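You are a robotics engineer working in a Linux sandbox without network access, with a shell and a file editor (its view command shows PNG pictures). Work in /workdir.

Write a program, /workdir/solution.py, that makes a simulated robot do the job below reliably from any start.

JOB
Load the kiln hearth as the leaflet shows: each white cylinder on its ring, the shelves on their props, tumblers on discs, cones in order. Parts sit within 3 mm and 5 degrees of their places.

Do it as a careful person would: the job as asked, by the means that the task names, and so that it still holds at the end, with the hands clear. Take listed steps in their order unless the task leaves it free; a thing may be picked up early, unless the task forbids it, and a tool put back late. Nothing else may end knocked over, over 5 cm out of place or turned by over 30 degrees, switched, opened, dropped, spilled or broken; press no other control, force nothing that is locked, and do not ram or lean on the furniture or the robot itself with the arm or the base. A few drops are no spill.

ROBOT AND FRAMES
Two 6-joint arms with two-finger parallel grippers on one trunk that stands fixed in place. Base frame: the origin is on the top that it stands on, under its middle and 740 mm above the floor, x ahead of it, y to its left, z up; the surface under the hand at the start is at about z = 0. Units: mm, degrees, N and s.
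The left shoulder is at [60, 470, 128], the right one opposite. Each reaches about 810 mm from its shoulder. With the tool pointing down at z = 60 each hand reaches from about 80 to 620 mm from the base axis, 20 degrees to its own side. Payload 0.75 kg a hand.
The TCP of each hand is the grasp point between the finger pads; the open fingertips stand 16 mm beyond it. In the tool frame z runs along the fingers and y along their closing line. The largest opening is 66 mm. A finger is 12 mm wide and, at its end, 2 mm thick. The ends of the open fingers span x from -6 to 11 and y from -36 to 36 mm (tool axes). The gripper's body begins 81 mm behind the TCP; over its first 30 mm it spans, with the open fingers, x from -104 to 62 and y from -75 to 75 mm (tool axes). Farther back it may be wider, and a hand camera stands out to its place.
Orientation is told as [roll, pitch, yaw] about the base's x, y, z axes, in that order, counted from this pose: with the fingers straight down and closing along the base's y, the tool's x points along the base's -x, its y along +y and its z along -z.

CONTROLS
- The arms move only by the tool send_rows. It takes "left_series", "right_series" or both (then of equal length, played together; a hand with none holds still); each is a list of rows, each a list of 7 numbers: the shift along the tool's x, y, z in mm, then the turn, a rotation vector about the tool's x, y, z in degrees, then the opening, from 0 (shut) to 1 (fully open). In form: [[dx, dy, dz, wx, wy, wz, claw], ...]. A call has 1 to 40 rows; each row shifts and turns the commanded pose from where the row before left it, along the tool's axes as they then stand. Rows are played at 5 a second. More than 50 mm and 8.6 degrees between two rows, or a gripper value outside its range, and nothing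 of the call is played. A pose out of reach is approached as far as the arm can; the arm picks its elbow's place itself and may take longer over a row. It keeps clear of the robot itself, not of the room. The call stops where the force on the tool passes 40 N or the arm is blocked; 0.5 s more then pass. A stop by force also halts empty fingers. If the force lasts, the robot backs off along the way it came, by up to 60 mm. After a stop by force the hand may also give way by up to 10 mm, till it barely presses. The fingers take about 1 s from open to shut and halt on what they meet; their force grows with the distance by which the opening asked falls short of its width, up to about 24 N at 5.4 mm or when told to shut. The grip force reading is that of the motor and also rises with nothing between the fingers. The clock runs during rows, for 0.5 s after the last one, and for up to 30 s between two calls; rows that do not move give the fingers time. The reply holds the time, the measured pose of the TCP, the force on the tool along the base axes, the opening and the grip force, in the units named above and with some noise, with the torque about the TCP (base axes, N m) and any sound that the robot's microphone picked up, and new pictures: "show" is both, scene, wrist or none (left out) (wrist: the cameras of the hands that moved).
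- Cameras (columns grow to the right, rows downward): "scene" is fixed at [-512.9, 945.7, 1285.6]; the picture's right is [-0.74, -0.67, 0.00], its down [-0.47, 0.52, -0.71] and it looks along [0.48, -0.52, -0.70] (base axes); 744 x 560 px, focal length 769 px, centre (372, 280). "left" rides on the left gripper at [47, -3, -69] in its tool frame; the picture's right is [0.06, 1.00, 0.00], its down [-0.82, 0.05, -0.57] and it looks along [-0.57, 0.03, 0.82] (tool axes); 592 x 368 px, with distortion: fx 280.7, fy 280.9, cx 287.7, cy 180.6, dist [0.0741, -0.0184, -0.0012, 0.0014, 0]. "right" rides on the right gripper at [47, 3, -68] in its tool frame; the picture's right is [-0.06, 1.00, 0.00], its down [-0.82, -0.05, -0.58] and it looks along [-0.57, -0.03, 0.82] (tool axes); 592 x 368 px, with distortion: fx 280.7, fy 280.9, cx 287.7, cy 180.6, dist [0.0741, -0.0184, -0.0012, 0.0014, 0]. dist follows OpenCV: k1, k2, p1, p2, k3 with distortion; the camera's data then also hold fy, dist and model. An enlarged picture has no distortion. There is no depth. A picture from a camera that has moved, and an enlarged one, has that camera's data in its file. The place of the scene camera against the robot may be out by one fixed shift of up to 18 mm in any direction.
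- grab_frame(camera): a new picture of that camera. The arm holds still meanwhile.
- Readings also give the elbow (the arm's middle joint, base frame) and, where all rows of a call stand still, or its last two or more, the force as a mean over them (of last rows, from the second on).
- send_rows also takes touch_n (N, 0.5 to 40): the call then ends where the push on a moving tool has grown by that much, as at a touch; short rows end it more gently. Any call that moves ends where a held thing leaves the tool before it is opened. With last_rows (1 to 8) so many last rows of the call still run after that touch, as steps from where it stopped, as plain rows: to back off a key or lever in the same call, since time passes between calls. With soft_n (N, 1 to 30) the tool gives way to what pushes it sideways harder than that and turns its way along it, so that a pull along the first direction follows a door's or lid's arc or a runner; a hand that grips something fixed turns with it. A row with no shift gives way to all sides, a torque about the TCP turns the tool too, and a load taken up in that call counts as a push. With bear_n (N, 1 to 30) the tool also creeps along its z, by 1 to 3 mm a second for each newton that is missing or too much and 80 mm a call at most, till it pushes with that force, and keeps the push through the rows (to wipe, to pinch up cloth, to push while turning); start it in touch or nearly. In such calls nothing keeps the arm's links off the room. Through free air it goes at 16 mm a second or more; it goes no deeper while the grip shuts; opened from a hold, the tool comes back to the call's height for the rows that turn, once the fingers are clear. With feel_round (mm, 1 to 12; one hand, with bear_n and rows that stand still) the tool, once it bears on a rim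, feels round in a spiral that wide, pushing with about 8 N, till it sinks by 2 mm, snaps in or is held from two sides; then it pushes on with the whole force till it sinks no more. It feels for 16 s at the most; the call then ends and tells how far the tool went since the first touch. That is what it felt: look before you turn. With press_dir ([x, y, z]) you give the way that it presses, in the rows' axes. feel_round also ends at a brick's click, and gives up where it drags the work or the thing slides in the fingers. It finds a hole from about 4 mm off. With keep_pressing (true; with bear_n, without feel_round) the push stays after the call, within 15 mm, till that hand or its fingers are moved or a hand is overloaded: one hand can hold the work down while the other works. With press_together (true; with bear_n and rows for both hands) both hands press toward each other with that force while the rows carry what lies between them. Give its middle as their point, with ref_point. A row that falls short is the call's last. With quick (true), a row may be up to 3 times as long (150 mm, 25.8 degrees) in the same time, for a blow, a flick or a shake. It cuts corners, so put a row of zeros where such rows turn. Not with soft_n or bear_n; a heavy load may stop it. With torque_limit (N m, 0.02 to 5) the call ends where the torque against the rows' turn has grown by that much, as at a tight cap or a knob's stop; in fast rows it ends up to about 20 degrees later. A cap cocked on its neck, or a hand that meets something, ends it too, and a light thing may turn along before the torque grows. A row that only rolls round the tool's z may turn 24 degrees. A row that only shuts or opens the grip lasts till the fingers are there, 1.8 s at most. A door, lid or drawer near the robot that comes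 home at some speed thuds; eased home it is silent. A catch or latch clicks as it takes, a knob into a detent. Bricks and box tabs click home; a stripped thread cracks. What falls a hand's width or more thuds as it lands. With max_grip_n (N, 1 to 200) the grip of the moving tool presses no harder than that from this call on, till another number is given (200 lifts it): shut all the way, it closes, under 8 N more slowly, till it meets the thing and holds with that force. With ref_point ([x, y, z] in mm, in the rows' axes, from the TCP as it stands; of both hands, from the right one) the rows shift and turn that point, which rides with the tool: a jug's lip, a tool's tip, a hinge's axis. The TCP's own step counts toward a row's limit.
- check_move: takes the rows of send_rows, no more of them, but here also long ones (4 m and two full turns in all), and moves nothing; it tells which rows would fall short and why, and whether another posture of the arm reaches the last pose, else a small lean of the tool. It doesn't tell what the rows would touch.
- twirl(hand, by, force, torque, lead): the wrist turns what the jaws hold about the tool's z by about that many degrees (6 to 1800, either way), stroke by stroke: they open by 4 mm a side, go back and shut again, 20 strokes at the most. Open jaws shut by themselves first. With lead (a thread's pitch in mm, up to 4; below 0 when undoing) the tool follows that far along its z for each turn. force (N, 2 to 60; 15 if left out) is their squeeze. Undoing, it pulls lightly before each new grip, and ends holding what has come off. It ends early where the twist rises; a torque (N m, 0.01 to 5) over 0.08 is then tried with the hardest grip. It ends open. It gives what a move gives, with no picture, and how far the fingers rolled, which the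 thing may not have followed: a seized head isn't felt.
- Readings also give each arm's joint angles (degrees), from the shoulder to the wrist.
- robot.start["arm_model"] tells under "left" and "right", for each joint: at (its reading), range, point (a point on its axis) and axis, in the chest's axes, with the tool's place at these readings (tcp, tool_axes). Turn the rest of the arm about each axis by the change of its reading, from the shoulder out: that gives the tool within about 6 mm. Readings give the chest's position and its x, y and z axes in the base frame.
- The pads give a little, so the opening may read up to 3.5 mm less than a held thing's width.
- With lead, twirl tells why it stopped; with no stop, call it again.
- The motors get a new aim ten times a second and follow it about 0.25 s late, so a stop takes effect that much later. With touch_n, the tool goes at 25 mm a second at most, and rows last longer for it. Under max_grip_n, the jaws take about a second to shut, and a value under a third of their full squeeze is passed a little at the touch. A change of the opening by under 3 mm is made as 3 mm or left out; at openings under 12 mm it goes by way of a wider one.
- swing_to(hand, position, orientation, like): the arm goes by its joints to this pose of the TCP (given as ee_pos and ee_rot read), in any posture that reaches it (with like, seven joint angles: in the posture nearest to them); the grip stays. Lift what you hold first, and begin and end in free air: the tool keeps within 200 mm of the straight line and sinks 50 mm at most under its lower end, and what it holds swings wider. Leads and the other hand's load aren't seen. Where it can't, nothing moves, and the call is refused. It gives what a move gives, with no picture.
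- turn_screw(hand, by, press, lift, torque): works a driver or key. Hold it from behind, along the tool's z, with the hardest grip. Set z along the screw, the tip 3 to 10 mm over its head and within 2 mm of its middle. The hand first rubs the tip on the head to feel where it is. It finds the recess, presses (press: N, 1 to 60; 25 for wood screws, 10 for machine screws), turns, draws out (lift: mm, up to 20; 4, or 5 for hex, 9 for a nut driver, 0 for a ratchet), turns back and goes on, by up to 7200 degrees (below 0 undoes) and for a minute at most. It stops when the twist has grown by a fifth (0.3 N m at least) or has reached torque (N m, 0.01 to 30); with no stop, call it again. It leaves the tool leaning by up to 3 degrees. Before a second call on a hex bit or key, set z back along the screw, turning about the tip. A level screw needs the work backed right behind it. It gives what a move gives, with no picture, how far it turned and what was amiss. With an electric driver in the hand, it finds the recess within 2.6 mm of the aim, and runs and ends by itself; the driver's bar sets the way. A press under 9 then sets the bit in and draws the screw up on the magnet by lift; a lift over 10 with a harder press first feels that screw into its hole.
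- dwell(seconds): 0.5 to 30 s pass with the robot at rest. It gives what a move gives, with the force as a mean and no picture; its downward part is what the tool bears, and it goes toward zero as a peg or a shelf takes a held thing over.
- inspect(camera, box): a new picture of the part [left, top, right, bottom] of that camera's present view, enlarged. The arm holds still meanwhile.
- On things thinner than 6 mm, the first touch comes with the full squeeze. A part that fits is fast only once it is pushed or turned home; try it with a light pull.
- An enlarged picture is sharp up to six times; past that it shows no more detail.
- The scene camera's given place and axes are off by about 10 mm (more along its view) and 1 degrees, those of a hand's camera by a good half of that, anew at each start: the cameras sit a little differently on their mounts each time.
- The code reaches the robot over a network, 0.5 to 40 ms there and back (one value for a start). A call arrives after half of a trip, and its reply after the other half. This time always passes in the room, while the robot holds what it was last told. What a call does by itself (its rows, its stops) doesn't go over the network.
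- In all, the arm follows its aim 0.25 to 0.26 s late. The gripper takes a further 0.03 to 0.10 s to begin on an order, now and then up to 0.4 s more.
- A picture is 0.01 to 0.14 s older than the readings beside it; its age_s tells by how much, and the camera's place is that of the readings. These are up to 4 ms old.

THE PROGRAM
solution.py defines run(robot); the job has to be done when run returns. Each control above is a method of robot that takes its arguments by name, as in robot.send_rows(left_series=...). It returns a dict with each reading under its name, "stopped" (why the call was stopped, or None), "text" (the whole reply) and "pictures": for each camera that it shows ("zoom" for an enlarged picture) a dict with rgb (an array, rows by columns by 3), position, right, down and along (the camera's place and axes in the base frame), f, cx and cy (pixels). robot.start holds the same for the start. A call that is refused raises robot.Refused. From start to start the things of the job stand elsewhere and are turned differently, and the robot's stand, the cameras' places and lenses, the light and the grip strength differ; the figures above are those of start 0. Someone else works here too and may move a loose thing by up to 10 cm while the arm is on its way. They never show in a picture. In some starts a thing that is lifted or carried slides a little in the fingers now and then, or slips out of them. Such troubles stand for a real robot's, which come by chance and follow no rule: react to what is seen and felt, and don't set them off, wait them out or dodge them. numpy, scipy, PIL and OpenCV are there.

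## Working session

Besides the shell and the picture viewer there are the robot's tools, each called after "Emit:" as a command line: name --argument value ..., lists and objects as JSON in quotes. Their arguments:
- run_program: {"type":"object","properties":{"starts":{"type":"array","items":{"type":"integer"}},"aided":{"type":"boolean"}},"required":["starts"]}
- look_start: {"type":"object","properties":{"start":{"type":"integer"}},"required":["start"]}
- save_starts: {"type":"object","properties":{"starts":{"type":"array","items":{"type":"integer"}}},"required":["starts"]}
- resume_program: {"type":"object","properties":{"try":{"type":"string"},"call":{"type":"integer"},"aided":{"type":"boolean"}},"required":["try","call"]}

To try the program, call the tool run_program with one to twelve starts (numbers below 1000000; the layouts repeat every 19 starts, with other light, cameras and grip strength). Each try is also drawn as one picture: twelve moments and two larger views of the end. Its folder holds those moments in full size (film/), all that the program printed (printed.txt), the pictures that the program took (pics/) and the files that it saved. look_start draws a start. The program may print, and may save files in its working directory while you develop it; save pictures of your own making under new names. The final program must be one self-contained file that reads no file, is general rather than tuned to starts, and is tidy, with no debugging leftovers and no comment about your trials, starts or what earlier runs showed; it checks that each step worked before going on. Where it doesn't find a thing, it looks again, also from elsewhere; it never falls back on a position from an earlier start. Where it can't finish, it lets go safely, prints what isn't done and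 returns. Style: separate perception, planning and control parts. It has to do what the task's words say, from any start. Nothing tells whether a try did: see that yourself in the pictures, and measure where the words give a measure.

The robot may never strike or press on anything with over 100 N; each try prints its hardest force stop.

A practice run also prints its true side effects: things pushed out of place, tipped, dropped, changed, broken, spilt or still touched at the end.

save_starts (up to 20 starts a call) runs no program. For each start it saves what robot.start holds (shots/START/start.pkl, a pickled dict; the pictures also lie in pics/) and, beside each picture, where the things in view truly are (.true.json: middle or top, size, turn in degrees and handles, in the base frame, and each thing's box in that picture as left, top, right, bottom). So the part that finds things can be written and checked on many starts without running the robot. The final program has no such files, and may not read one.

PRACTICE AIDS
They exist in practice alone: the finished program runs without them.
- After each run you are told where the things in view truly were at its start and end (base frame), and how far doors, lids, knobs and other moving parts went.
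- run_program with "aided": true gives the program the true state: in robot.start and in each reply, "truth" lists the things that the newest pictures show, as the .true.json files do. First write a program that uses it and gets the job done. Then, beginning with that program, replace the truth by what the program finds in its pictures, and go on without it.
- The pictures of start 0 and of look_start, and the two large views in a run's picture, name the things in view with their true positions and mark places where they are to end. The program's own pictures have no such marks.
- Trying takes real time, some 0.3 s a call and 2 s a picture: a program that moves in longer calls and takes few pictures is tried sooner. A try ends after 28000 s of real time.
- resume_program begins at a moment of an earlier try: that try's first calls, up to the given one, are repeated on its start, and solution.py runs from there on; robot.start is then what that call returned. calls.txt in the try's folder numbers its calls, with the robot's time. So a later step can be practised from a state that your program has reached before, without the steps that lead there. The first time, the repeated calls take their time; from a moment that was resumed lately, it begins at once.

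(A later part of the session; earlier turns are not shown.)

```bash
cd /workdir; cat src/e3_transfers.py src/e1_routes.py
```

```text
# ======================================================================================================
# Planning: the transfers that take a part to its place
# ======================================================================================================

@dataclass
class Transfer:
    """One hand takes a part with one grasp and sets it down at a goal; the cost includes what must follow."""
    thing: Part
    arm: object
    grasp: Grasps
    tool: np.ndarray
    skew: float
    goal: np.ndarray
    final: bool
    cost: float


def way_out(tool):
    """The direction nearest to up in which open fingers slide off a part."""
    return unit(Z - tool[:3, 1] * tool[2, 1])


def lookout(model, tool, opening, obstacles):
    """A pose back from a grasp, from which the hand's camera sees the part and the way down to it is free."""
    hover = shifted(tool, HOVER * way_out(tool))
    for distance, share in itertools.product((110, 80, 140, 55), (0, 0.35, 0.7, 1)):
        pose = shifted(tool, distance * unit((1 - share) * way_out(tool) - share * tool[:3, 2]))
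        _, row, depth = transform(inverse(pose @ model.mount), transform(tool, 20 * Z))
        joints = model.joints(straight_line(pose, hover, 15.0))
        if abs(row) < 0.5 * depth and joint_room(joints).min() > 1:
            gaps = arm_clearance(model, joints, opening, obstacles, limit=16)
            if gaps.min() >= gaps[-1] - 1:
                return pose
    return hover


def relay_poses(kind, relief, world, near, downs):
    """Poses in which a part can be set down on free spots."""
    poses = []
    for down in downs:
        rest = kind.resting(down, 0, 0, 0, 0)
        radius = np.linalg.norm(transform(rest, kind.shape.corners)[:, :2], axis=1).max()
        spots = relief.free_spots(world, radius, near, 16 if len(downs) == 1 else 8)
        poses += [kind.resting(down, *spot, yaw) for spot in spots for yaw in kind.yaws(down, 30)]
    return np.array(poses).reshape(-1, 4, 4)


def overhanging_poses(kind, relief, world):
    """Poses in which a cone lies on a board with its thin half over the edge."""
    lying = kind.resting(kind.rests[1], 0, 0, BOARD_TOP, 0)
    outwards = turn(Z * -np.degrees(np.arctan2(lying[1, 2], lying[0, 2])))
    poses, corners = [], at_height(rectangle(*BOARD_SIZE), 0)
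    for board, (start, end) in itertools.product(world.boards, zip(corners, np.roll(corners, -1, 0))):
        axes = np.column_stack([cross(unit(end - start), Z), unit(end - start), Z])
        poses += [board.pose @ make_pose(axes @ outwards, spot) @ lying for spot in along(start, end, 28.0)]
    poses = np.array(poses)
    return poses[(relief.room(shifted(poses, 5 * Z), kind.shape.solids[0].surface) > 11)
                 & world.on_table(poses[:, :3, 3])]


def laid_down(thing):
    """The part as it would lie at the table's level, if it fell over to the nearest of its rests."""
    downs = np.array([(thing.pose @ thing.kind.symmetries)[:, :3, :3] @ down for down in thing.kind.rests])
    down = min(downs.reshape(-1, 3), key=lambda direction: direction[2])
    pose = motion(np.append(np.zeros(3), unit(cross(down, -Z)) * angle_between(down, -Z)), thing.position) @ thing.pose
    return part(thing.kind, shifted(pose, -transform(pose, thing.shape.corners)[:, 2].min() * Z))


def pushing_spots(thing, way):
    """Spots for the fingertips behind a part: each with its gap to the part, and a cost."""
    axes = np.array([way, cross(Z, way), Z])
    points = thing.surface @ axes.T
    for side, height, gap in itertools.product((0.5, 0.15, 0.85), (0.35, 0.7), (11, 19, 29)):
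        _, across, up = points.min(0) + np.ptp(points, axis=0) * [0, side, height]
        met = points[(np.abs(points[:, 1] - across) < 7) & (points[:, 2] > up + 2)]
        if len(met):
            yield np.array([met[:, 0].min() - gap, across, up]) @ axes, gap, 10 * abs(side - 0.5) + 3 * height + gap / 8


def pick_costs(arm, thing, relief):
    """For each grasp on a part: its cost, the tool's pose and its skew, which is tried if nothing else is easy."""
    grasps, options = GRASPS[thing.kind], []
    for skew in SKEWS:
        costs, tools = station_costs(arm.model, thing.kind, thing.pose[None], grasps.skewed(skew), relief, arm.joints)
        options.append((costs[0] + 0.9 * abs(skew), tools[0], np.full(len(grasps.costs), skew)))
        if options[0][0].min() < 15 or thing.kind in (DISC, SHELF):
            break
    columns = [np.array(column) for column in zip(*options)]
    return [column[columns[0].argmin(0), np.arange(len(grasps.costs))] for column in columns]


def plan_placing(arm, thing, width, goals, relief):
    """The best of the goals for a part as it lies in the fingers, turned as suits the hand.

    Also returns from how high the part has to be let go, if the fingertips would touch down before it.
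    """
    grip = inverse(thing.pose) @ arm.tool
    grasp = Grasps(grip[None], np.array([width]), transform(grip, PADS)[None], np.zeros(1), np.array([FIRM]))
    for drop in (0.0, 1.5, 3.0, 4.5):
        costs, tools = station_costs(arm.model, thing.kind, shifted(goals, drop * Z), grasp, relief, arm.joints)
        if costs.min(initial=np.inf) < np.inf:
            return shifted(tools[costs.argmin(), 0] @ inverse(grip), -drop * Z), drop
    raise Trouble(f"the {thing.kind.name} can't be set down as it is held")


class Planner:
    """Chooses the next transfer, and shuns those that have failed."""

    def __init__(self, world, arms):
        self.world, self.arms = world, arms
        self.random = np.random.default_rng(0)
        self.failures = []   # transfers, each with how much it counts against its grasp

    def penalties(self, kind):
        """For each arm and grasp, a cost that grows ever faster with the failures of grasps like it."""
        grasps = GRASPS[kind]
        counts = np.zeros((len(self.arms), len(grasps.costs)))
        for failed, weight in self.failures:
            if failed.thing.kind is kind:
                angles = angle_between(grasps.tools[:, :3, 2], failed.grasp.tools[:3, 2])
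                alike = np.exp(-(angles / 15) ** 2) * (np.abs(grasps.widths - failed.grasp.widths) < 1)
                counts += weight * np.outer([1.0 if arm is failed.arm else 0.4 for arm in self.arms], alike)
        return 2 * counts + 3 * counts ** 2

    def transfer(self, thing, target, ignored=()):
        """The first transfer of the best way that brings a part to the target; with none, to any free spot.

        A way is one transfer, or leads over up to three free spots where the part is taken anew.
        """
        kind, grasps, relief = thing.kind, GRASPS[thing.kind], Relief(self.world.bodies(thing, *ignored))
        everything = np.tile(grasps.forces == FIRM, (len(self.arms), 1))
        handling = np.where(everything, grasps.costs + self.penalties(kind), np.inf)

        def costs_at(poses, wanted):
            costs = np.full((len(poses), *wanted.shape), np.inf)
            for index, arm in enumerate(self.arms):
                costs[:, index, wanted[index]] = station_costs(arm.model, kind, poses, grasps[wanted[index]], relief)[0]
            return costs

        def cheapest(totals, goals, final):
            goal, arm, grasp = np.unravel_index(totals.argmin(), totals.shape)
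            return Transfer(thing, self.arms[arm], grasps[grasp], tools[arm, grasp], skews[arm, grasp],
                            goals[goal], final, totals.min())

        picks, tools, skews = map(np.array, zip(*(pick_costs(arm, thing, relief) for arm in self.arms)))
        picks, ends = picks + handling, [thing.pose] if target is None else [thing.pose, target]
        places = np.full(picks.shape, np.inf) if target is None else costs_at(target[None], everything)[0]
        best = cheapest((picks + places)[None], [target], True)
        least = picks.min() + (0 if target is None else (places + handling).min() + RELAY_COST)
        for downs in (kind.rests[:1], kind.rests):
            if least == np.inf or best.cost < least + (1.5 if len(downs) == 1 else 15):
                break
            relays = relay_poses(kind, relief, self.world, np.array(ends)[:, :3, 3], downs)
            if kind in CONES and len(downs) > 1:
                relays = np.vstack([relays, overhanging_poses(kind, relief, self.world)])
            if len(relays):
                wanted = (picks < picks.min() + 8) | (places < places.min() + 5) if len(downs) == 1 else everything
                stations = costs_at(relays, wanted)
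                onward, arrivals = np.zeros(len(relays)), places
                for _ in range(0 if target is None else 3):
                    onward = (stations + handling + arrivals).min((1, 2)) + RELAY_COST
                    arrivals = np.minimum(places, (stations + onward[:, None, None]).min(0))
                onward += np.linalg.norm(relays[:, None, :3, 3] - np.array(ends)[:, :3, 3], axis=2).sum(1) / 500
                relayed = cheapest(picks + stations + onward[:, None, None], relays, False)
                best = relayed if relayed.cost < best.cost else best
        return best

    def slide(self, thing):
        """The transfer that slides a part along its level to where it is easiest to lift; None if there is none."""
        kind, grasps, relief = thing.kind, GRASPS[thing.kind], Relief(self.world.bodies(thing))
        gentle, points = grasps.forces == GENTLE, thing.shape.solids[0].surface
        shifts = np.arange(15, 95, 15)[:, None, None] * at_height(polygon(1, 16), 0)
        poses = np.array([shifted(thing.pose, shift) for shift in shifts.reshape(-1, 3)])
        level = relief.height(poses[:, :3, 3]) == relief.height(thing.position)
        free = level & (relief.room(shifted(poses, 3 * Z), points) > 3)
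        lifts = np.min([station_costs(arm.model, kind, poses, grasps[~gentle], relief)[0].min(1)
                        for arm in self.arms], axis=0)
        plans = []
        for arm, penalties in zip(self.arms, self.penalties(kind)):
            picks, tools, skews = pick_costs(arm, thing, relief)
            on_way = np.where(free[:, None] & gentle, station_costs(arm.model, kind, poses, grasps, relief)[0], np.inf)
            worst = np.maximum.accumulate(on_way.reshape(len(shifts), -1)).reshape(on_way.shape)
            totals = picks + penalties + worst + (lifts + np.linalg.norm(shifts, axis=2).ravel() / 30)[:, None]
            goal, grasp = np.unravel_index(totals.argmin(), totals.shape)
            plans.append(Transfer(thing, arm, grasps[grasp], tools[grasp], skews[grasp],
                                  poses[goal], False, totals.min()))
        return min((plan for plan in plans if plan.cost < np.inf), key=lambda plan: plan.cost, default=None)

    def push_outcomes(self, thing, shifts, relief):
        """For rows of ever longer shifts: how hard a part is to lift once it is pushed so far; infinite if it jams."""
        points, flat = thing.surface, laid_down(thing)
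        sunk = (relief.widened(-4)[relief.indices(points + shifts[..., None, :])] - points[:, 2]).max(-1)
        levels = relief.height(flat.surface + shifts[..., None, :]).max(-1)
        free = np.maximum.accumulate(sunk, axis=1) < sunk[0, 0] + 5
        free &= self.world.on_table(flat.position + shifts)
        lying, lifts = free & (levels < max(SLAT_TOP, points[:, 2].min()) + 2), np.where(free, 40.0, np.inf)
        poses = shifted(np.tile(flat.pose, (lying.sum(), 1, 1)), shifts[lying] + np.outer(levels[lying], Z))
        grasps = GRASPS[thing.kind][GRASPS[thing.kind].forces == FIRM]
        for arm in self.arms:
            costs = station_costs(arm.model, thing.kind, poses, grasps, relief)[0] + grasps.costs
            lifts[lying] = np.minimum(lifts[lying], costs.min(1))
        return lifts

    def push(self, thing):
        """The push with the fingertips that takes a part to where it is easiest to lift.

        Its outcome is hard to foresee, so the choice among pushes that seem alike is left to chance.
        """
        ways, lengths = at_height(polygon(1, 16), 0), np.arange(-20, 220, 10)
        relief, with_thing = Relief(self.world.bodies(thing)), Relief(self.world.bodies())
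        outcomes = self.push_outcomes(thing, ways[:, None] * np.maximum(lengths, 0)[:, None], relief)
        outcomes += np.where(lengths < 25, np.inf, lengths / 25) + self.random.uniform(0, 6, (len(ways), 1))
        fan = [make_pose(turn(Z * yaw)) @ tool for tool, *_ in grasp_fan(np.zeros(3), Y, 0, depth=0.0, step=15)
               if tool[2, 2] < -0.6 for yaw in range(0, 360, 20)]
        options = [(row, shifted(tool, spot), gap, cost) for row, way in enumerate(ways) if outcomes[row].min() < np.inf
                   for spot, gap, cost in pushing_spots(thing, way) for tool in fan]
        plans = []
        for arm in self.arms if options else ():
            rows, tools, gaps, costs = map(np.array, zip(*options))
            costs = costs + hand_costs(arm.model, tools, 2 * FINGER_GAP, with_thing)
            best = np.argsort(costs + outcomes[rows].min(1))[:1500]
            shifts = np.maximum(lengths + gaps[best, None] - 6, 0)[..., None] * ways[rows[best], None]
            on_way = shifted(tools[best].repeat(len(lengths), axis=0), shifts.reshape(-1, 3))
            on_way = hand_costs(arm.model, on_way, 2 * FINGER_GAP, relief).reshape(len(best), -1)
            totals = costs[best, None] + np.maximum.accumulate(on_way, axis=1) + outcomes[rows[best]]
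            row, length = np.unravel_index(totals.argmin(), totals.shape)
            tool, goal = tools[best[row]], shifted(thing.pose, shifts[row, length])
            fingertips = Grasps(inverse(thing.pose) @ tool, 0.0, np.zeros(3), 0.0, 0.0)
            plans.append(Transfer(thing, arm, fingertips, tool, 0, goal, False, totals.min()))
        return min((plan for plan in plans if plan.cost < np.inf), key=lambda plan: plan.cost, default=None)

    def with_clearing(self, transfer, target, kept=()):
        """The transfer, or one that takes a neighbour out of its way if that is worth it."""
        thing = transfer.thing
        spots = np.array([thing.position] if target is None else [thing.position, target[:3, 3]])
        gaps = {other: other.distance(spots).min() - thing.shape.bounds[1]
                for other in self.world.loose if other is not thing and other not in kept}
        near = sorted((other for other in gaps if gaps[other] < 70), key=gaps.get)
        if transfer.cost < 12 or not near or self.transfer(thing, target, near).cost + 9 >= transfer.cost:
            return transfer
        costs = {other: self.transfer(thing, target, [other]).cost for other in near[:4]}
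        for other in sorted(costs, key=costs.get):
            clearing = self.transfer(other, None)
            if not kept:
                clearing = self.with_clearing(clearing, None, [thing])
            if clearing.cost < np.inf and (transfer.cost == np.inf or clearing.cost + costs[other] < transfer.cost):
                return clearing
        return transfer

    def topmost(self, thing):
        """The part itself or, if others lie over it, the one of them that has to go first."""
        lifted = [part(thing.kind, shifted(thing.pose, height * Z)) for height in (8, 25, 50)]
        over = [other for other in self.world.parts if other.position[2] > thing.position[2] + 2
                and other not in self.world.riders(thing) and any(overlap(body, other, 2.5) for body in lifted)]
        return self.topmost(max(over, key=lambda other: other.position[2])) if over else thing

    def options(self, slot):
        """Parts, each with the pose that it has to be taken to (None: out of the way), to get on with a slot."""
        place = part(slot.kind, self.world.target(slot))
        lifted = part(slot.kind, shifted(place.pose, 2 * Z))
        there = [thing for thing in self.world.loose if overlap(lifted, thing, -3.0)]
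        if self.topmost(place) not in [place, *there]:
            return [(self.topmost(place), None)]
        strangers = [thing for thing in there if thing.kind is not slot.kind or len(there) > 1]
        things = strangers or there or [thing for thing in self.world.loose if thing.kind is slot.kind]
        return [(top, place.pose if top is thing and not strangers else None)
                for thing in things for top in [self.topmost(thing)]]

    def next_transfer(self, slot):
        """The transfer that brings a slot nearer to being loaded; None if there is none."""
        plans = [(self.transfer(thing, target), target) for thing, target in self.options(slot)]
        for transfer, target in sorted(plans, key=lambda plan: plan[0].cost + 10 * (plan[1] is None)):
            transfer = self.with_clearing(transfer, target)
            if transfer.cost < np.inf:
                return transfer
        return None

    def next_push(self, slot):
        """A push that frees one of the parts for a slot; None if there is none."""
        return next(filter(None, (self.push(thing) for thing, _ in self.options(slot))), None)


# ======================================================================================================
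# Planning: clearances, routes and viewpoints
# ======================================================================================================

def clearance(shape, poses, obstacles, limit=40.0):
    """For each pose of the shape, its least distance to the obstacles, up to the limit."""
    least = np.full(len(poses), float(limit))
    for solid in shape.solids:
        centres = transform_each(poses, solid.centre[None])[:, 0]
        for body in obstacles:
            frame = inverse(body.pose)
            for other in body.shape.solids:
                near = other.distance(transform(frame, centres)) - solid.radius < least
                if near.any():
                    points = transform_each(frame @ poses[near], solid.surface)
                    least[near] = np.minimum(least[near], other.distance(points).min(1))
    return least


def arm_clearance(model, joints, opening, obstacles, load=None, limit=40.0):
    """For rows of joint angles, the least distance to the obstacles of the arm and of its load (a body in its tool)."""
    frames = model.frames(joints)
    moving = arm_bodies(frames, opening)
    if load is not None:
        moving.append(Body(load.shape, frames[:, 6] @ load.pose))
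    upper_arm, rest = moving[0], moving[1:]
    gaps = [clearance(upper_arm.shape, upper_arm.pose, [body for body in obstacles if body not in STAND], limit)]
    gaps += [clearance(body.shape, body.pose, obstacles, limit) for body in rest]
    gaps += [clearance(body.shape, body.pose, GUARDS, limit) + 10 for body in rest[3:]]
    return np.min(gaps, axis=0).clip(max=limit)


def paced(side, path, stride):
    """A path of joint angles cut into rows of about the stride (mm), shorter ones at its start and end."""
    fine = np.vstack([np.linspace(a, b, int(np.abs(b - a).max() / 2) + 2) for a, b in zip(path, path[1:])])
    tools = link_frames(side, fine)[:, 6]
    shift = np.linalg.norm(np.diff(tools[:, :3, 3], axis=0), axis=1)
    swing = np.linalg.norm(np.diff(tools[:, :3, :3], axis=0), axis=(1, 2)) * np.degrees(0.5 ** 0.5)
    done = np.concatenate([[0], np.cumsum(np.maximum(shift, 5.5 * swing) + 1e-6)])
    count = int(done[-1] / stride + min(2.0, done[-1] / 6)) + 1
    strides = np.minimum(np.minimum(np.arange(1, count + 1) / 2.5, np.arange(count, 0, -1) / 3), 1)
    marks = np.cumsum(strides) / strides.sum() * done[-1]
    return np.column_stack([np.interp(marks, done, column) for column in fine.T])


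def raised(joints, angle):
    """The posture with the arm swung up at its shoulder and the tool pointing much as before."""
    change = angle * np.array([0, -1, 0, 0, np.cos(np.radians(joints[3])), 0])
    return np.clip(joints + change, np.minimum(USABLE_JOINTS[0], joints), np.maximum(USABLE_JOINTS[1], joints))


def upright(joints):
    """The posture with the elbow over the shoulder and the hand held high, free to swing round."""
    return np.array([joints[0], -10, 75, 0, 110, joints[5]])


def plan_route(model, start, goal, opening, obstacles, load=None, margin=28.0):
    """Joint angles that lead to the goal, as low as keeps the margin; None if there is no such route."""
    angles = sorted(itertools.product((0, 7, 15, 26, 40), repeat=2), key=lambda pair: sum(pair) + max(pair))
    routes = [np.array([start, raised(start, up), raised(goal, down), goal]) for up, down in angles]
    routes += [np.array([start, raised(start, up), upright(start), upright(goal), raised(goal, down), goal])
               for up, down in angles[:9]]
    for wanted in (margin, 0.5 * margin):
        for corners in routes:
            path = np.vstack([start, paced(model.side, corners, 22.0)])
            gaps = arm_clearance(model, path, opening, obstacles, load, wanted + 1)
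            gone = np.concatenate([[0], np.cumsum(np.linalg.norm(np.diff(model.tool(path)[:, :3, 3], axis=0), axis=1))])
            needed = np.minimum(np.minimum(gaps[0] + 0.08 * gone, gaps[-1] + 0.08 * (gone[-1] - gone)) - 2, wanted)
            if np.all(gaps >= needed):
                return corners[1:]
    return None


def travel(start, goals):
    """How long the way from one posture to others is, in degrees of the large joints."""
    return np.linalg.norm((goals - start) * [1, 1, 0.8, 0.5, 0.5, 0.35], axis=-1)


def viewpoints(model, target, distances, slants):
    """The postures in which the hand's camera is aimed at the target; slants count from the vertical."""
    cameras = []
    for slant, bearing, spin in itertools.product(slants, range(0, 360, 30), range(0, 360, 30)):
        rotation = turn(Z * bearing) @ turn(Y * (180 + slant)) @ turn(Z * spin)
        cameras += [make_pose(rotation, target - distance * rotation[:, 2]) for distance in distances]
    joints = model.joints(np.array(cameras) @ inverse(model.mount))
    return joints[(joint_room(joints) > 6) & (np.abs(joints[:, 3]) < 80)]


def watching_postures(model, start, thing, other_eye, obstacles):
    """Postures, the best first, from which a hand's camera sees a part freely and crosswise to another eye."""
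    postures = viewpoints(model, thing.position, (270, 350), (40, 55, 70))
    eyes, which = np.unique(model.camera(postures)[:, :3, 3].round(-1), axis=0, return_inverse=True)
    points = transform(thing.pose, thing.shape.samples[::3, :3]) + thing.shape.bounds[1] / 3 * Z
    unseen = np.array([np.any([body.hides(points, eye, 2.0) for body in obstacles], axis=0).mean() for eye in eyes])
    along_other = unit(eyes - thing.position) @ unit(other_eye - thing.position)
    costs = (4 * unseen + along_other ** 2)[which.ravel()] + travel(start, postures) / 300
    postures = postures[np.argsort(costs)[:min(60, (unseen[which] < 0.6).sum())]]
    return postures[arm_clearance(model, postures, WIDEST, obstacles, limit=55) >= 55]


def hidden(model, posture, points, eye):
    """Which of the points an arm in a posture hides from an eye."""
    return np.any([body.hides(points, eye, 5.0) for body in arm_bodies(model.frames(posture), WIDEST)], axis=0)


def parking_postures(model, obstacles, eye, watched):
    """The postures in which an arm can rest safely; first those that hide the least of some sets of points."""
    shares = np.array([sum(hidden(model, posture, points, eye).mean() for points in watched) for posture in PARKS])
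    risks = np.maximum(40 - arm_clearance(model, PARKS, WIDEST, obstacles), 0)
    order = np.argsort(400 * shares + 3 * risks + 1.5 * np.arange(len(PARKS)))
    return PARKS[order[risks[order] < risks.min() + 15]]


def calibration_postures(model, target, start, obstacles, count, random):
    """Postures that together tell the most about the arm's errors, in an order that keeps the way short."""
    joints = viewpoints(model, target, (270, 340, 430, 540), (8, 25, 40, 55))
    joints = joints[random.permutation(len(joints))[:500]]
    joints = joints[arm_clearance(model, joints, WIDEST, obstacles) >= 40]
    cameras = model.camera(joints)
    weights = 300 / np.linalg.norm(cameras[:, :3, 3] - target, axis=1)[:, None, None] / np.repeat([0.3, 0.12], 3)
    effects = []
    for errors in model.errors + 0.01 * np.diag(ArmModel.SPREAD):
        change = ArmModel(model.side, model.given_mount, errors).camera(joints) @ np.linalg.inv(cameras)
        shifts = transform_each(change, target[None])[:, 0] - target
        effects.append(100 * np.hstack([shifts, turn_vector(change[:, :3, :3])]))
    effects = np.stack(effects, 1) * weights
    gains, known, chosen = effects @ np.swapaxes(effects, 1, 2), np.eye(len(ArmModel.SPREAD)), []
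    for _ in range(min(count, len(joints))):
        best = np.linalg.slogdet(known + gains)[1].argmax()
        known, gains[best] = known + gains[best], 0
        chosen.append(joints[best])
    ordered = [start]
    while chosen:
        ordered.append(chosen.pop(travel(ordered[-1], np.array(chosen)).argmin()))
    return ordered[1:]
```

```bash
cd /workdir; cat src/f1_arm.py src/g2_survey.py
```

```text
# ======================================================================================================
# Control: one arm
# ======================================================================================================

class Trouble(Exception):
    """A step did not go as planned."""


class Lost(Trouble):
    """A part is not where it should be; it is likely near a spot."""

    def __init__(self, message, near):
        super().__init__(message)
        self.near = near


class Shifted(Trouble):
    """The hearth is not where it should be."""


def read_tool(reply, hand):
    rotation = Rotation.from_euler("xyz", reply[f"{hand}_ee_rot"], degrees=True).as_matrix()
    return make_pose(rotation @ np.diag([-1.0, 1.0, -1.0]), reply[f"{hand}_ee_pos"])


def rows_between(start, end):
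    """Shifts and turns, along the tool's axes and within a row's limits, that lead from one pose to another."""
    twist = twist_between(start, end)
    count = int(max(np.linalg.norm(twist[:3]) / 48, np.linalg.norm(twist[3:]) / 8.3)) + 1
    poses = [blend(start, end, i / count) for i in range(count + 1)]
    steps = [inverse(a) @ b for a, b in zip(poses, poses[1:])]
    return [[*step[:3, 3].tolist(), *turn_vector(step[:3, :3]).tolist()] for step in steps]


class Arm:
    """An arm's readings and motions.

    Each joint sags under its command and stops short of it by its friction. So the command leads by the sag
    and, while the joint is to turn, by the friction's band. Both are learnt from every free motion.
    """

    BAND = np.array([0.1, 0.9, 0.4, 0.07, 0.1, 0.1])
    NEGLIGIBLE = np.array([0.05, 0.08, 0.12, 0.08, 0.08, 0.2])

    def __init__(self, robot, hand):
        self.robot, self.hand, self.side = robot, hand, SIDES[hand]
        self.command = read_tool(robot.start, hand)
        mount = inverse(self.command) @ camera_pose(robot.start["pictures"][hand])
        drawn = CAMERA_PLACE * [1, self.side, 1]
        if np.linalg.norm(mount[:3, 3] - drawn) < 3:   # the difference is only the reading's error
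            mount[:3, 3] = drawn
        self.model = ArmModel(self.side, mount)
        self.sag, self.band = np.array([0, -1.0, -0.35, 0, -0.1, 0]), self.BAND
        self.asked_opening, self.bias = WIDEST, np.zeros(6)
        self.note(robot.start)

    def note_camera(self, picture):
        """The camera's pose is the finer reading; the tool's readings are made to agree with it."""
        tool = camera_pose(picture) @ inverse(self.model.given_mount)
        self.joints, self.bias = solve_joints(self.side, tool), twist_between(read_tool(self.reply, self.hand), tool)

    def note(self, reply):
        tool = read_tool(reply, self.hand)
        self.joints = solve_joints(self.side, motion(self.bias, tool[:3, 3]) @ tool)
        self.opening = reply[f"{self.hand}_finger_gap"]
        self.force = np.array(reply[f"{self.hand}_wrist_force"])
        self.reply = reply

    @property
    def tool(self):
        return self.model.tool(self.joints)

    @property
    def holding(self):
        return self.asked_opening == 0 and self.opening > 1.5

    def bodies(self):
        return arm_bodies(self.model.frames(self.joints), self.opening)

    def send(self, rows, **options):
        """Play rows; after a stop the command is where the tool stands."""
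        for first in range(0, len(rows), 40):
            series = [[*row, self.asked_opening / WIDEST] for row in rows[first:first + 40]]
            try:
                reply = self.robot.send_rows(**{f"{self.hand}_series": series}, show="none", **options)
            except self.robot.Refused as refusal:
                self.anchor()
                raise Trouble(f"the {self.hand} arm refused a motion") from refusal
            self.note(reply)
            if reply["stopped"] or "short" in reply["text"]:
                self.command = read_tool(reply, self.hand)
                log("STOP", reply["text"])  # dev
                raise Trouble(f"the {self.hand} arm stopped: {reply['stopped'] or 'a row fell short'}")

    def play(self, waypoints, free=True):
        """Lead the joints through the waypoints, one for each row, and leave them at rest within their bands."""
        trail = np.vstack([[self.joints] * 3, waypoints])
        ways = np.clip((trail[3:] - trail[:-3]) / self.NEGLIGIBLE, -1, 1) ** 3
        leads = np.vstack([ways, ways[-1], np.zeros(6)]) * self.band + self.sag
        rows = []
        for command in link_frames(self.side, np.vstack([waypoints, [waypoints[-1]] * 2]) + leads)[:, 6]:
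            rows += rows_between(self.command, command)
            self.command = command
        self.send(rows)
        trace(self, trail, ways, free)  # dev
        if free:
            short, far = waypoints[-1] - self.joints, np.abs(trail[-1] - trail[0]).max() > 12
            self.sag = self.sag + (0.9 if far else 0.45) * np.abs(ways[-1]) * short
            self.band = np.clip(self.band + (not far) * 0.15 * ways[-1] * short, 0.5 * self.BAND, 1.6 * self.BAND)

    def follow(self, path, stride=40.0, free=True):
        """Go along a path of joint angles."""
        self.play(paced(self.side, np.vstack([self.joints, path]), stride), free)

    def glide(self, tool, stride=8.0, free=True):
        """Go in a straight line to a pose of the tool."""
        path = self.model.joints(straight_line(self.tool, tool))
        if np.isnan(path).any():
            raise Trouble(f"the {self.hand} arm can't reach that far")
        self.follow(path[1:], stride, free)

    def back_off(self, shift):
        """Go by a shift, or by as much of it as can be reached."""
        path = self.model.joints(straight_line(self.tool, shifted(self.tool, shift)))[1:]
        path = path[np.cumsum(np.isnan(path[:, 0])) == 0]
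        if len(path):
            self.follow(path, 10.0, free=False)

    def settle(self, tool, within=0.6):
        """Bring the tool, which is already near, precisely to a pose; give up rather than push ever harder."""
        made_up = 0.0
        for _ in range(7):
            miss = np.linalg.norm(twist_between(self.tool, tool) * [1, 1, 0.7, 0.8, 0.8, 0.8])
            if miss < within or made_up > 9:
                break
            self.glide(tool, 5.0)
            within, made_up = 1.12 * within, made_up + miss
        log(f"   settled after {_}", twist_between(tool, self.tool))  # dev

    def anchor(self):
        """Give the arm a command that is known exactly, where it stands."""
        position, orientation = (list(self.reply[f"{self.hand}_ee_{name}"]) for name in ("pos", "rot"))
        self.command = read_tool(self.reply, self.hand)
        with contextlib.suppress(self.robot.Refused):
            self.note(self.robot.swing_to(hand=self.hand, position=position, orientation=orientation,
                                          like=list(self.reply[f"{self.hand}_joint angles"])))

    def set_fingers(self, opening, force=FIRM):
        """Open or shut the fingers while the arm holds still."""
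        self.asked_opening = float(np.clip(opening, 0, WIDEST))
        self.send([[0.0] * 6] * 3, max_grip_n=float(force))


# ======================================================================================================
# Control: moving the cameras to calibrate them and to find the things
# ======================================================================================================

SURVEY_ROUNDS = [[(200, 480), (200, 250), (350, 340), (500, 250), (520, 480)],
                 [(330, 600), (90, 330), (130, 100), (370, 60), (350, 350), (620, 330), (620, 600)],
                 [(180, 560), (60, 220), (240, 150), (260, 400), (440, 200), (450, 450), (650, 450)]]


class Surveyor:
    def __init__(self, cell):
        self.cell, self.world = cell, cell.world
        self.random, self.searches = np.random.default_rng(0), 0

    def sight_from_scene(self):
        """Find the hearth with the scene camera; while the arms hide it, they are parked in other ways."""
        cell = self.cell
        for rank in range(len(PARKS)):
            for arm in cell.arms:
                cell.park(arm, rank=rank)
            pose, support = find_hearth(cell.scene.tiles(1)[0])
            hearth = Body(HEARTH, pose)
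            sighting = support > 0.3 and sight_hearth(cell.scene.view(hearth.corners, 1.3), hearth)
            if sighting:
                return flat_pose(*pose[:2, 3], 0, yaw_of(pose)), sighting
        raise Trouble("the hearth was not found")

    def sight_from_arm(self, arm, sightings):
        """Look at the hearth from many postures, and refine the arms' models with each look."""
        cell, hearth, seen = self.cell, self.world.hearth, sightings[arm]
        for count in (10, 6, 6):
            target = hearth.position + Z * HEARTH_TOP
            for posture in calibration_postures(arm.model, target, arm.joints, cell.obstacles(arm), count, self.random):
                with contextlib.suppress(Trouble):
                    cell.go(arm, posture)
                sighting = sight_hearth(cell.cameras[arm].view(hearth.corners, 1.1 if len(seen) > 2 else 1.7), hearth)
                if sighting:
                    sighting.joints = arm.joints
                    seen.append(sighting)
                    models, hearth.pose = calibrate([a.model for a in sightings], list(sightings.values()), hearth.pose)
                    for each, model in zip(sightings, models):
                        each.model = model
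            log(arm.hand, "sightings", len(seen), np.array([np.linalg.norm(twist_between(arm.model.camera(s.joints), hearth.pose @ s.camera, hearth.position)[:3]) for s in seen]))  # dev
            if len(seen) >= 8:
                return cell.park(arm)
        raise Trouble(f"the {arm.hand} hand's camera does not see the hearth")

    def calibrate(self):
        """Calibrate the arms and the cameras on the hearth; anew if the hearth was moved meanwhile."""
        cell = self.cell
        for arm in cell.arms:
            arm.anchor()
        pose, sighting = self.sight_from_scene()
        for _ in range(3):
            self.world.hearth, before = Body(HEARTH, pose), sighting
            sightings = {arm: [] for arm in cell.arms}
            with contextlib.suppress(Trouble):
                for arm in cell.arms:
                    self.sight_from_arm(arm, sightings)
            pose, sighting = self.sight_from_scene()
            moved = twist_between(inverse(before.camera), inverse(sighting.camera))
            log("hearth in scene moved", moved)  # dev
            stayed = np.linalg.norm(moved[:2]) < 2 and np.linalg.norm(moved[3:]) < 1
            if stayed and min(map(len, sightings.values())) >= 8:
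                cell.scene.pose = place_scene_camera(cell.scene, sighting, self.world.hearth)
                return
        raise Trouble("the cameras could not be calibrated")

    def look_from_above(self, arm, target, distance, shuffle, slants=(10, 25, 35)):
        """Views of a spot from a near posture; or, with some shuffle (degrees), from one that is less near."""
        cell = self.cell
        postures = viewpoints(arm.model, target, (distance,), slants)
        ways = travel(arm.joints, postures) + self.random.uniform(0, shuffle, len(postures))
        postures = postures[np.argsort(ways)[:80]]
        postures = postures[arm_clearance(arm.model, postures, WIDEST, cell.obstacles(arm)) >= 40]
        cell.make_way(arm)
        for posture in postures[:20:7]:
            with contextlib.suppress(Trouble):
                arm.asked_opening = WIDEST
                cell.go(arm, posture)
                return cell.cameras[arm].tiles(2)
        return []

    def scene_views(self, centres, half):
        """Views of squares round some centres; of those that a parked arm hides, also with that arm swung aside."""
        cell = self.cell
        squares = [np.vstack([level_grid(centre, half, half, half / 4) + z * Z for z in (0, 70)]) for centre in centres]
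        views = [cell.scene.view(square, 1.0) for square in squares]
        for arm in cell.arms:
            unseen = [square[hidden(arm.model, arm.joints, square, cell.scene.pose[:3, 3])] for square in squares]
            again = [square for square, points in zip(squares, unseen) if len(points) > 0.2 * len(square)]
            if again:
                cell.park(arm, [np.vstack(unseen)])
                views += [cell.scene.view(square, 1.0) for square in again]
                cell.park(arm)
        return views

    def survey_views(self, spots, shuffle):
        """For each camera, views of the whole worktop."""
        cell, views = self.cell, {}
        for arm in cell.arms:
            targets = at_height(np.multiply(spots, [1, arm.side]), 20)
            views[cell.cameras[arm]] = [view for target in targets
                                        for view in self.look_from_above(arm, target, 380, shuffle)]
            cell.park(arm)
        views[cell.scene] = self.scene_views(itertools.product((140, 370, 600), np.arange(-2, 3) * 250), 120)
        return views

    def find_missing(self, views, grid):
        """Add the missing parts that the views show to the world; returns those that are not plainly seen."""
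        world = self.world
        known = world.bodies(*world.clutter)
        if len(world.parts) > 5: dump_search('find', views, world, grid=grid[[0, -1]])  # dev
        found = find_parts(views, world.missing, world.hints, grid, world.supports, known) if world.missing else []
        for c in found: log(f"  found {c.part.kind.name} {c.part.position} tilt {angle_between(c.part.pose[:3, 2], Z):.0f} sup {c.fit.support:.2f} col {c.colour:.2f}")  # dev
        for candidate in found:
            candidate.part.pose = seated(candidate.part)
            world.add(candidate.part)
        return [candidate.part for candidate in found if not candidate.plain]

    def survey(self):
        """Find the table, the fixtures, the parts and whatever else lies about."""
        world, by_camera = self.world, self.survey_views(SURVEY_ROUNDS[0], 0)
        for camera, views in by_camera.items():
            camera.neutral = balance_colours(views)
        views = sum(by_camera.values(), [])
        offsets = [(BOARDS[1], 280 * Y), (BOARDS[-1], -280 * Y), (LEAFLET, 160 * X), (TABLETOP, -20 * X)]
        wanted = [(shape, world.hearth.position + offset) for shape, offset in offsets]
        found = find_fixtures(views, wanted, world.hearth)
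        log("fixtures", *[f"{b.position[:2]} {yaw_of(b.pose):.1f} {f.support:.2f};" for b, f in found], "hearth", world.hearth.position)  # dev
        *world.boards, leaflet, world.table = [body for body, _ in found]
        world.fixtures = [leaflet]
        doubtful = self.find_missing(views, level_grid(*WORKTOP, GRID))
        world.clutter = find_clutter(views, world.bodies(), world.table)
        world.fixtures.append(Body(WALLS, world.table.pose))
        for thing in doubtful:
            world.forget(thing)

    def search(self, near):
        """Look for the missing parts round a spot, from two sides; and everywhere, if they aren't plainly there."""
        cell, world = self.cell, self.world
        arm = min(cell.arms, key=lambda each: np.linalg.norm(each.tool[:3, 3] - near))
        target = near * [1, 1, 0] + 30 * Z
        views = [view for shuffle in (0, 150) for view in self.look_from_above(arm, target, 340, shuffle)]
        cell.park(arm)
        views += self.scene_views(rectangle(160, 160, *near[:2]), 90)
        doubtful = self.find_missing(views, level_grid(near[:2], 170, 170, GRID))
        for thing in doubtful:
            world.forget(thing)
        self.search_everywhere(1)
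        for thing in doubtful:
            if thing.kind in world.missing:
                world.add(thing)
        self.search_everywhere(1)

    def search_everywhere(self, rounds):
        """While parts are missing, look over the whole worktop again, each time from elsewhere."""
        for _ in range(rounds):
            if self.world.missing:
                self.searches += 1
                spots, shuffle = SURVEY_ROUNDS[self.searches % len(SURVEY_ROUNDS)], 60 * (self.searches // 2)
                self.find_missing(sum(self.survey_views(spots, shuffle).values(), []), level_grid(*WORKTOP, GRID))

    def views_of_load(self, shuffle):
        """Slanting views from both hands, lined up with the load and then, more truly, with its footing alone."""
        world, views = self.world, []
        middle = np.mean([body.position for body in world.load], axis=0)
        for arm in self.cell.arms:
            own = self.look_from_above(arm, middle, 300, shuffle, (40, 50))
            for bodies, spread, reach in ((world.load, 3.0, 5.0), (world.footing, 1.5, 1.8)):
                line_up(own, bodies, middle, np.repeat([spread, spread / 3], 3), reach, world.bodies(*bodies))
            views += own
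            self.cell.park(arm)
        return views

    def follow_hearth(self):
        """Find the hearth anew; its load has gone along with it."""
        world, cell = self.world, self.cell
        for arm in cell.arms:
            cell.park(arm)
        pose, _ = find_hearth(cell.scene.tiles(1)[0])
        shift = flat_pose(*pose[:2, 3], 0, yaw_of(pose)) @ inverse(world.hearth.pose)
        views, pivot = [cell.scene.view(transform(shift, world.hearth.corners), 1.6)], world.hearth.position
        fits = [register(views, world.load, pivot, (150, 150, 0.1, 0.02, 0.02, 30), reach, start=start)
                for start, reach in ((shift, 4.0), (np.eye(4), 4.0), (np.eye(4), 20.0))]
        shift = max(fits, key=lambda fit: fit.merit).shift
        for body in world.load:
            body.pose = shift @ body.pose

    def review(self, limits):
        """Look the load over. A part that two looks show to be gone or beyond its limit no longer counts as loaded."""
        world, faults = self.world, dict(self.world.loaded)
        for shuffle in (0, 120):
            if faults:
                views = self.views_of_load(shuffle)
                snap("review", views, world.load)  # dev
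                errors = {slot: measure_loaded(views, world, slot) for slot in PLAN if slot in faults}
                faults = {slot: error for slot, error in errors.items() if error > limits[slot]}
        for slot, error in faults.items():
            log("FAULT", slot.name, f"{error:.2f}")  # dev
            (world.unload if error < np.inf else world.forget)(world.loaded[slot])
        if np.inf in faults.values():
            self.search(world.hearth.position)
```

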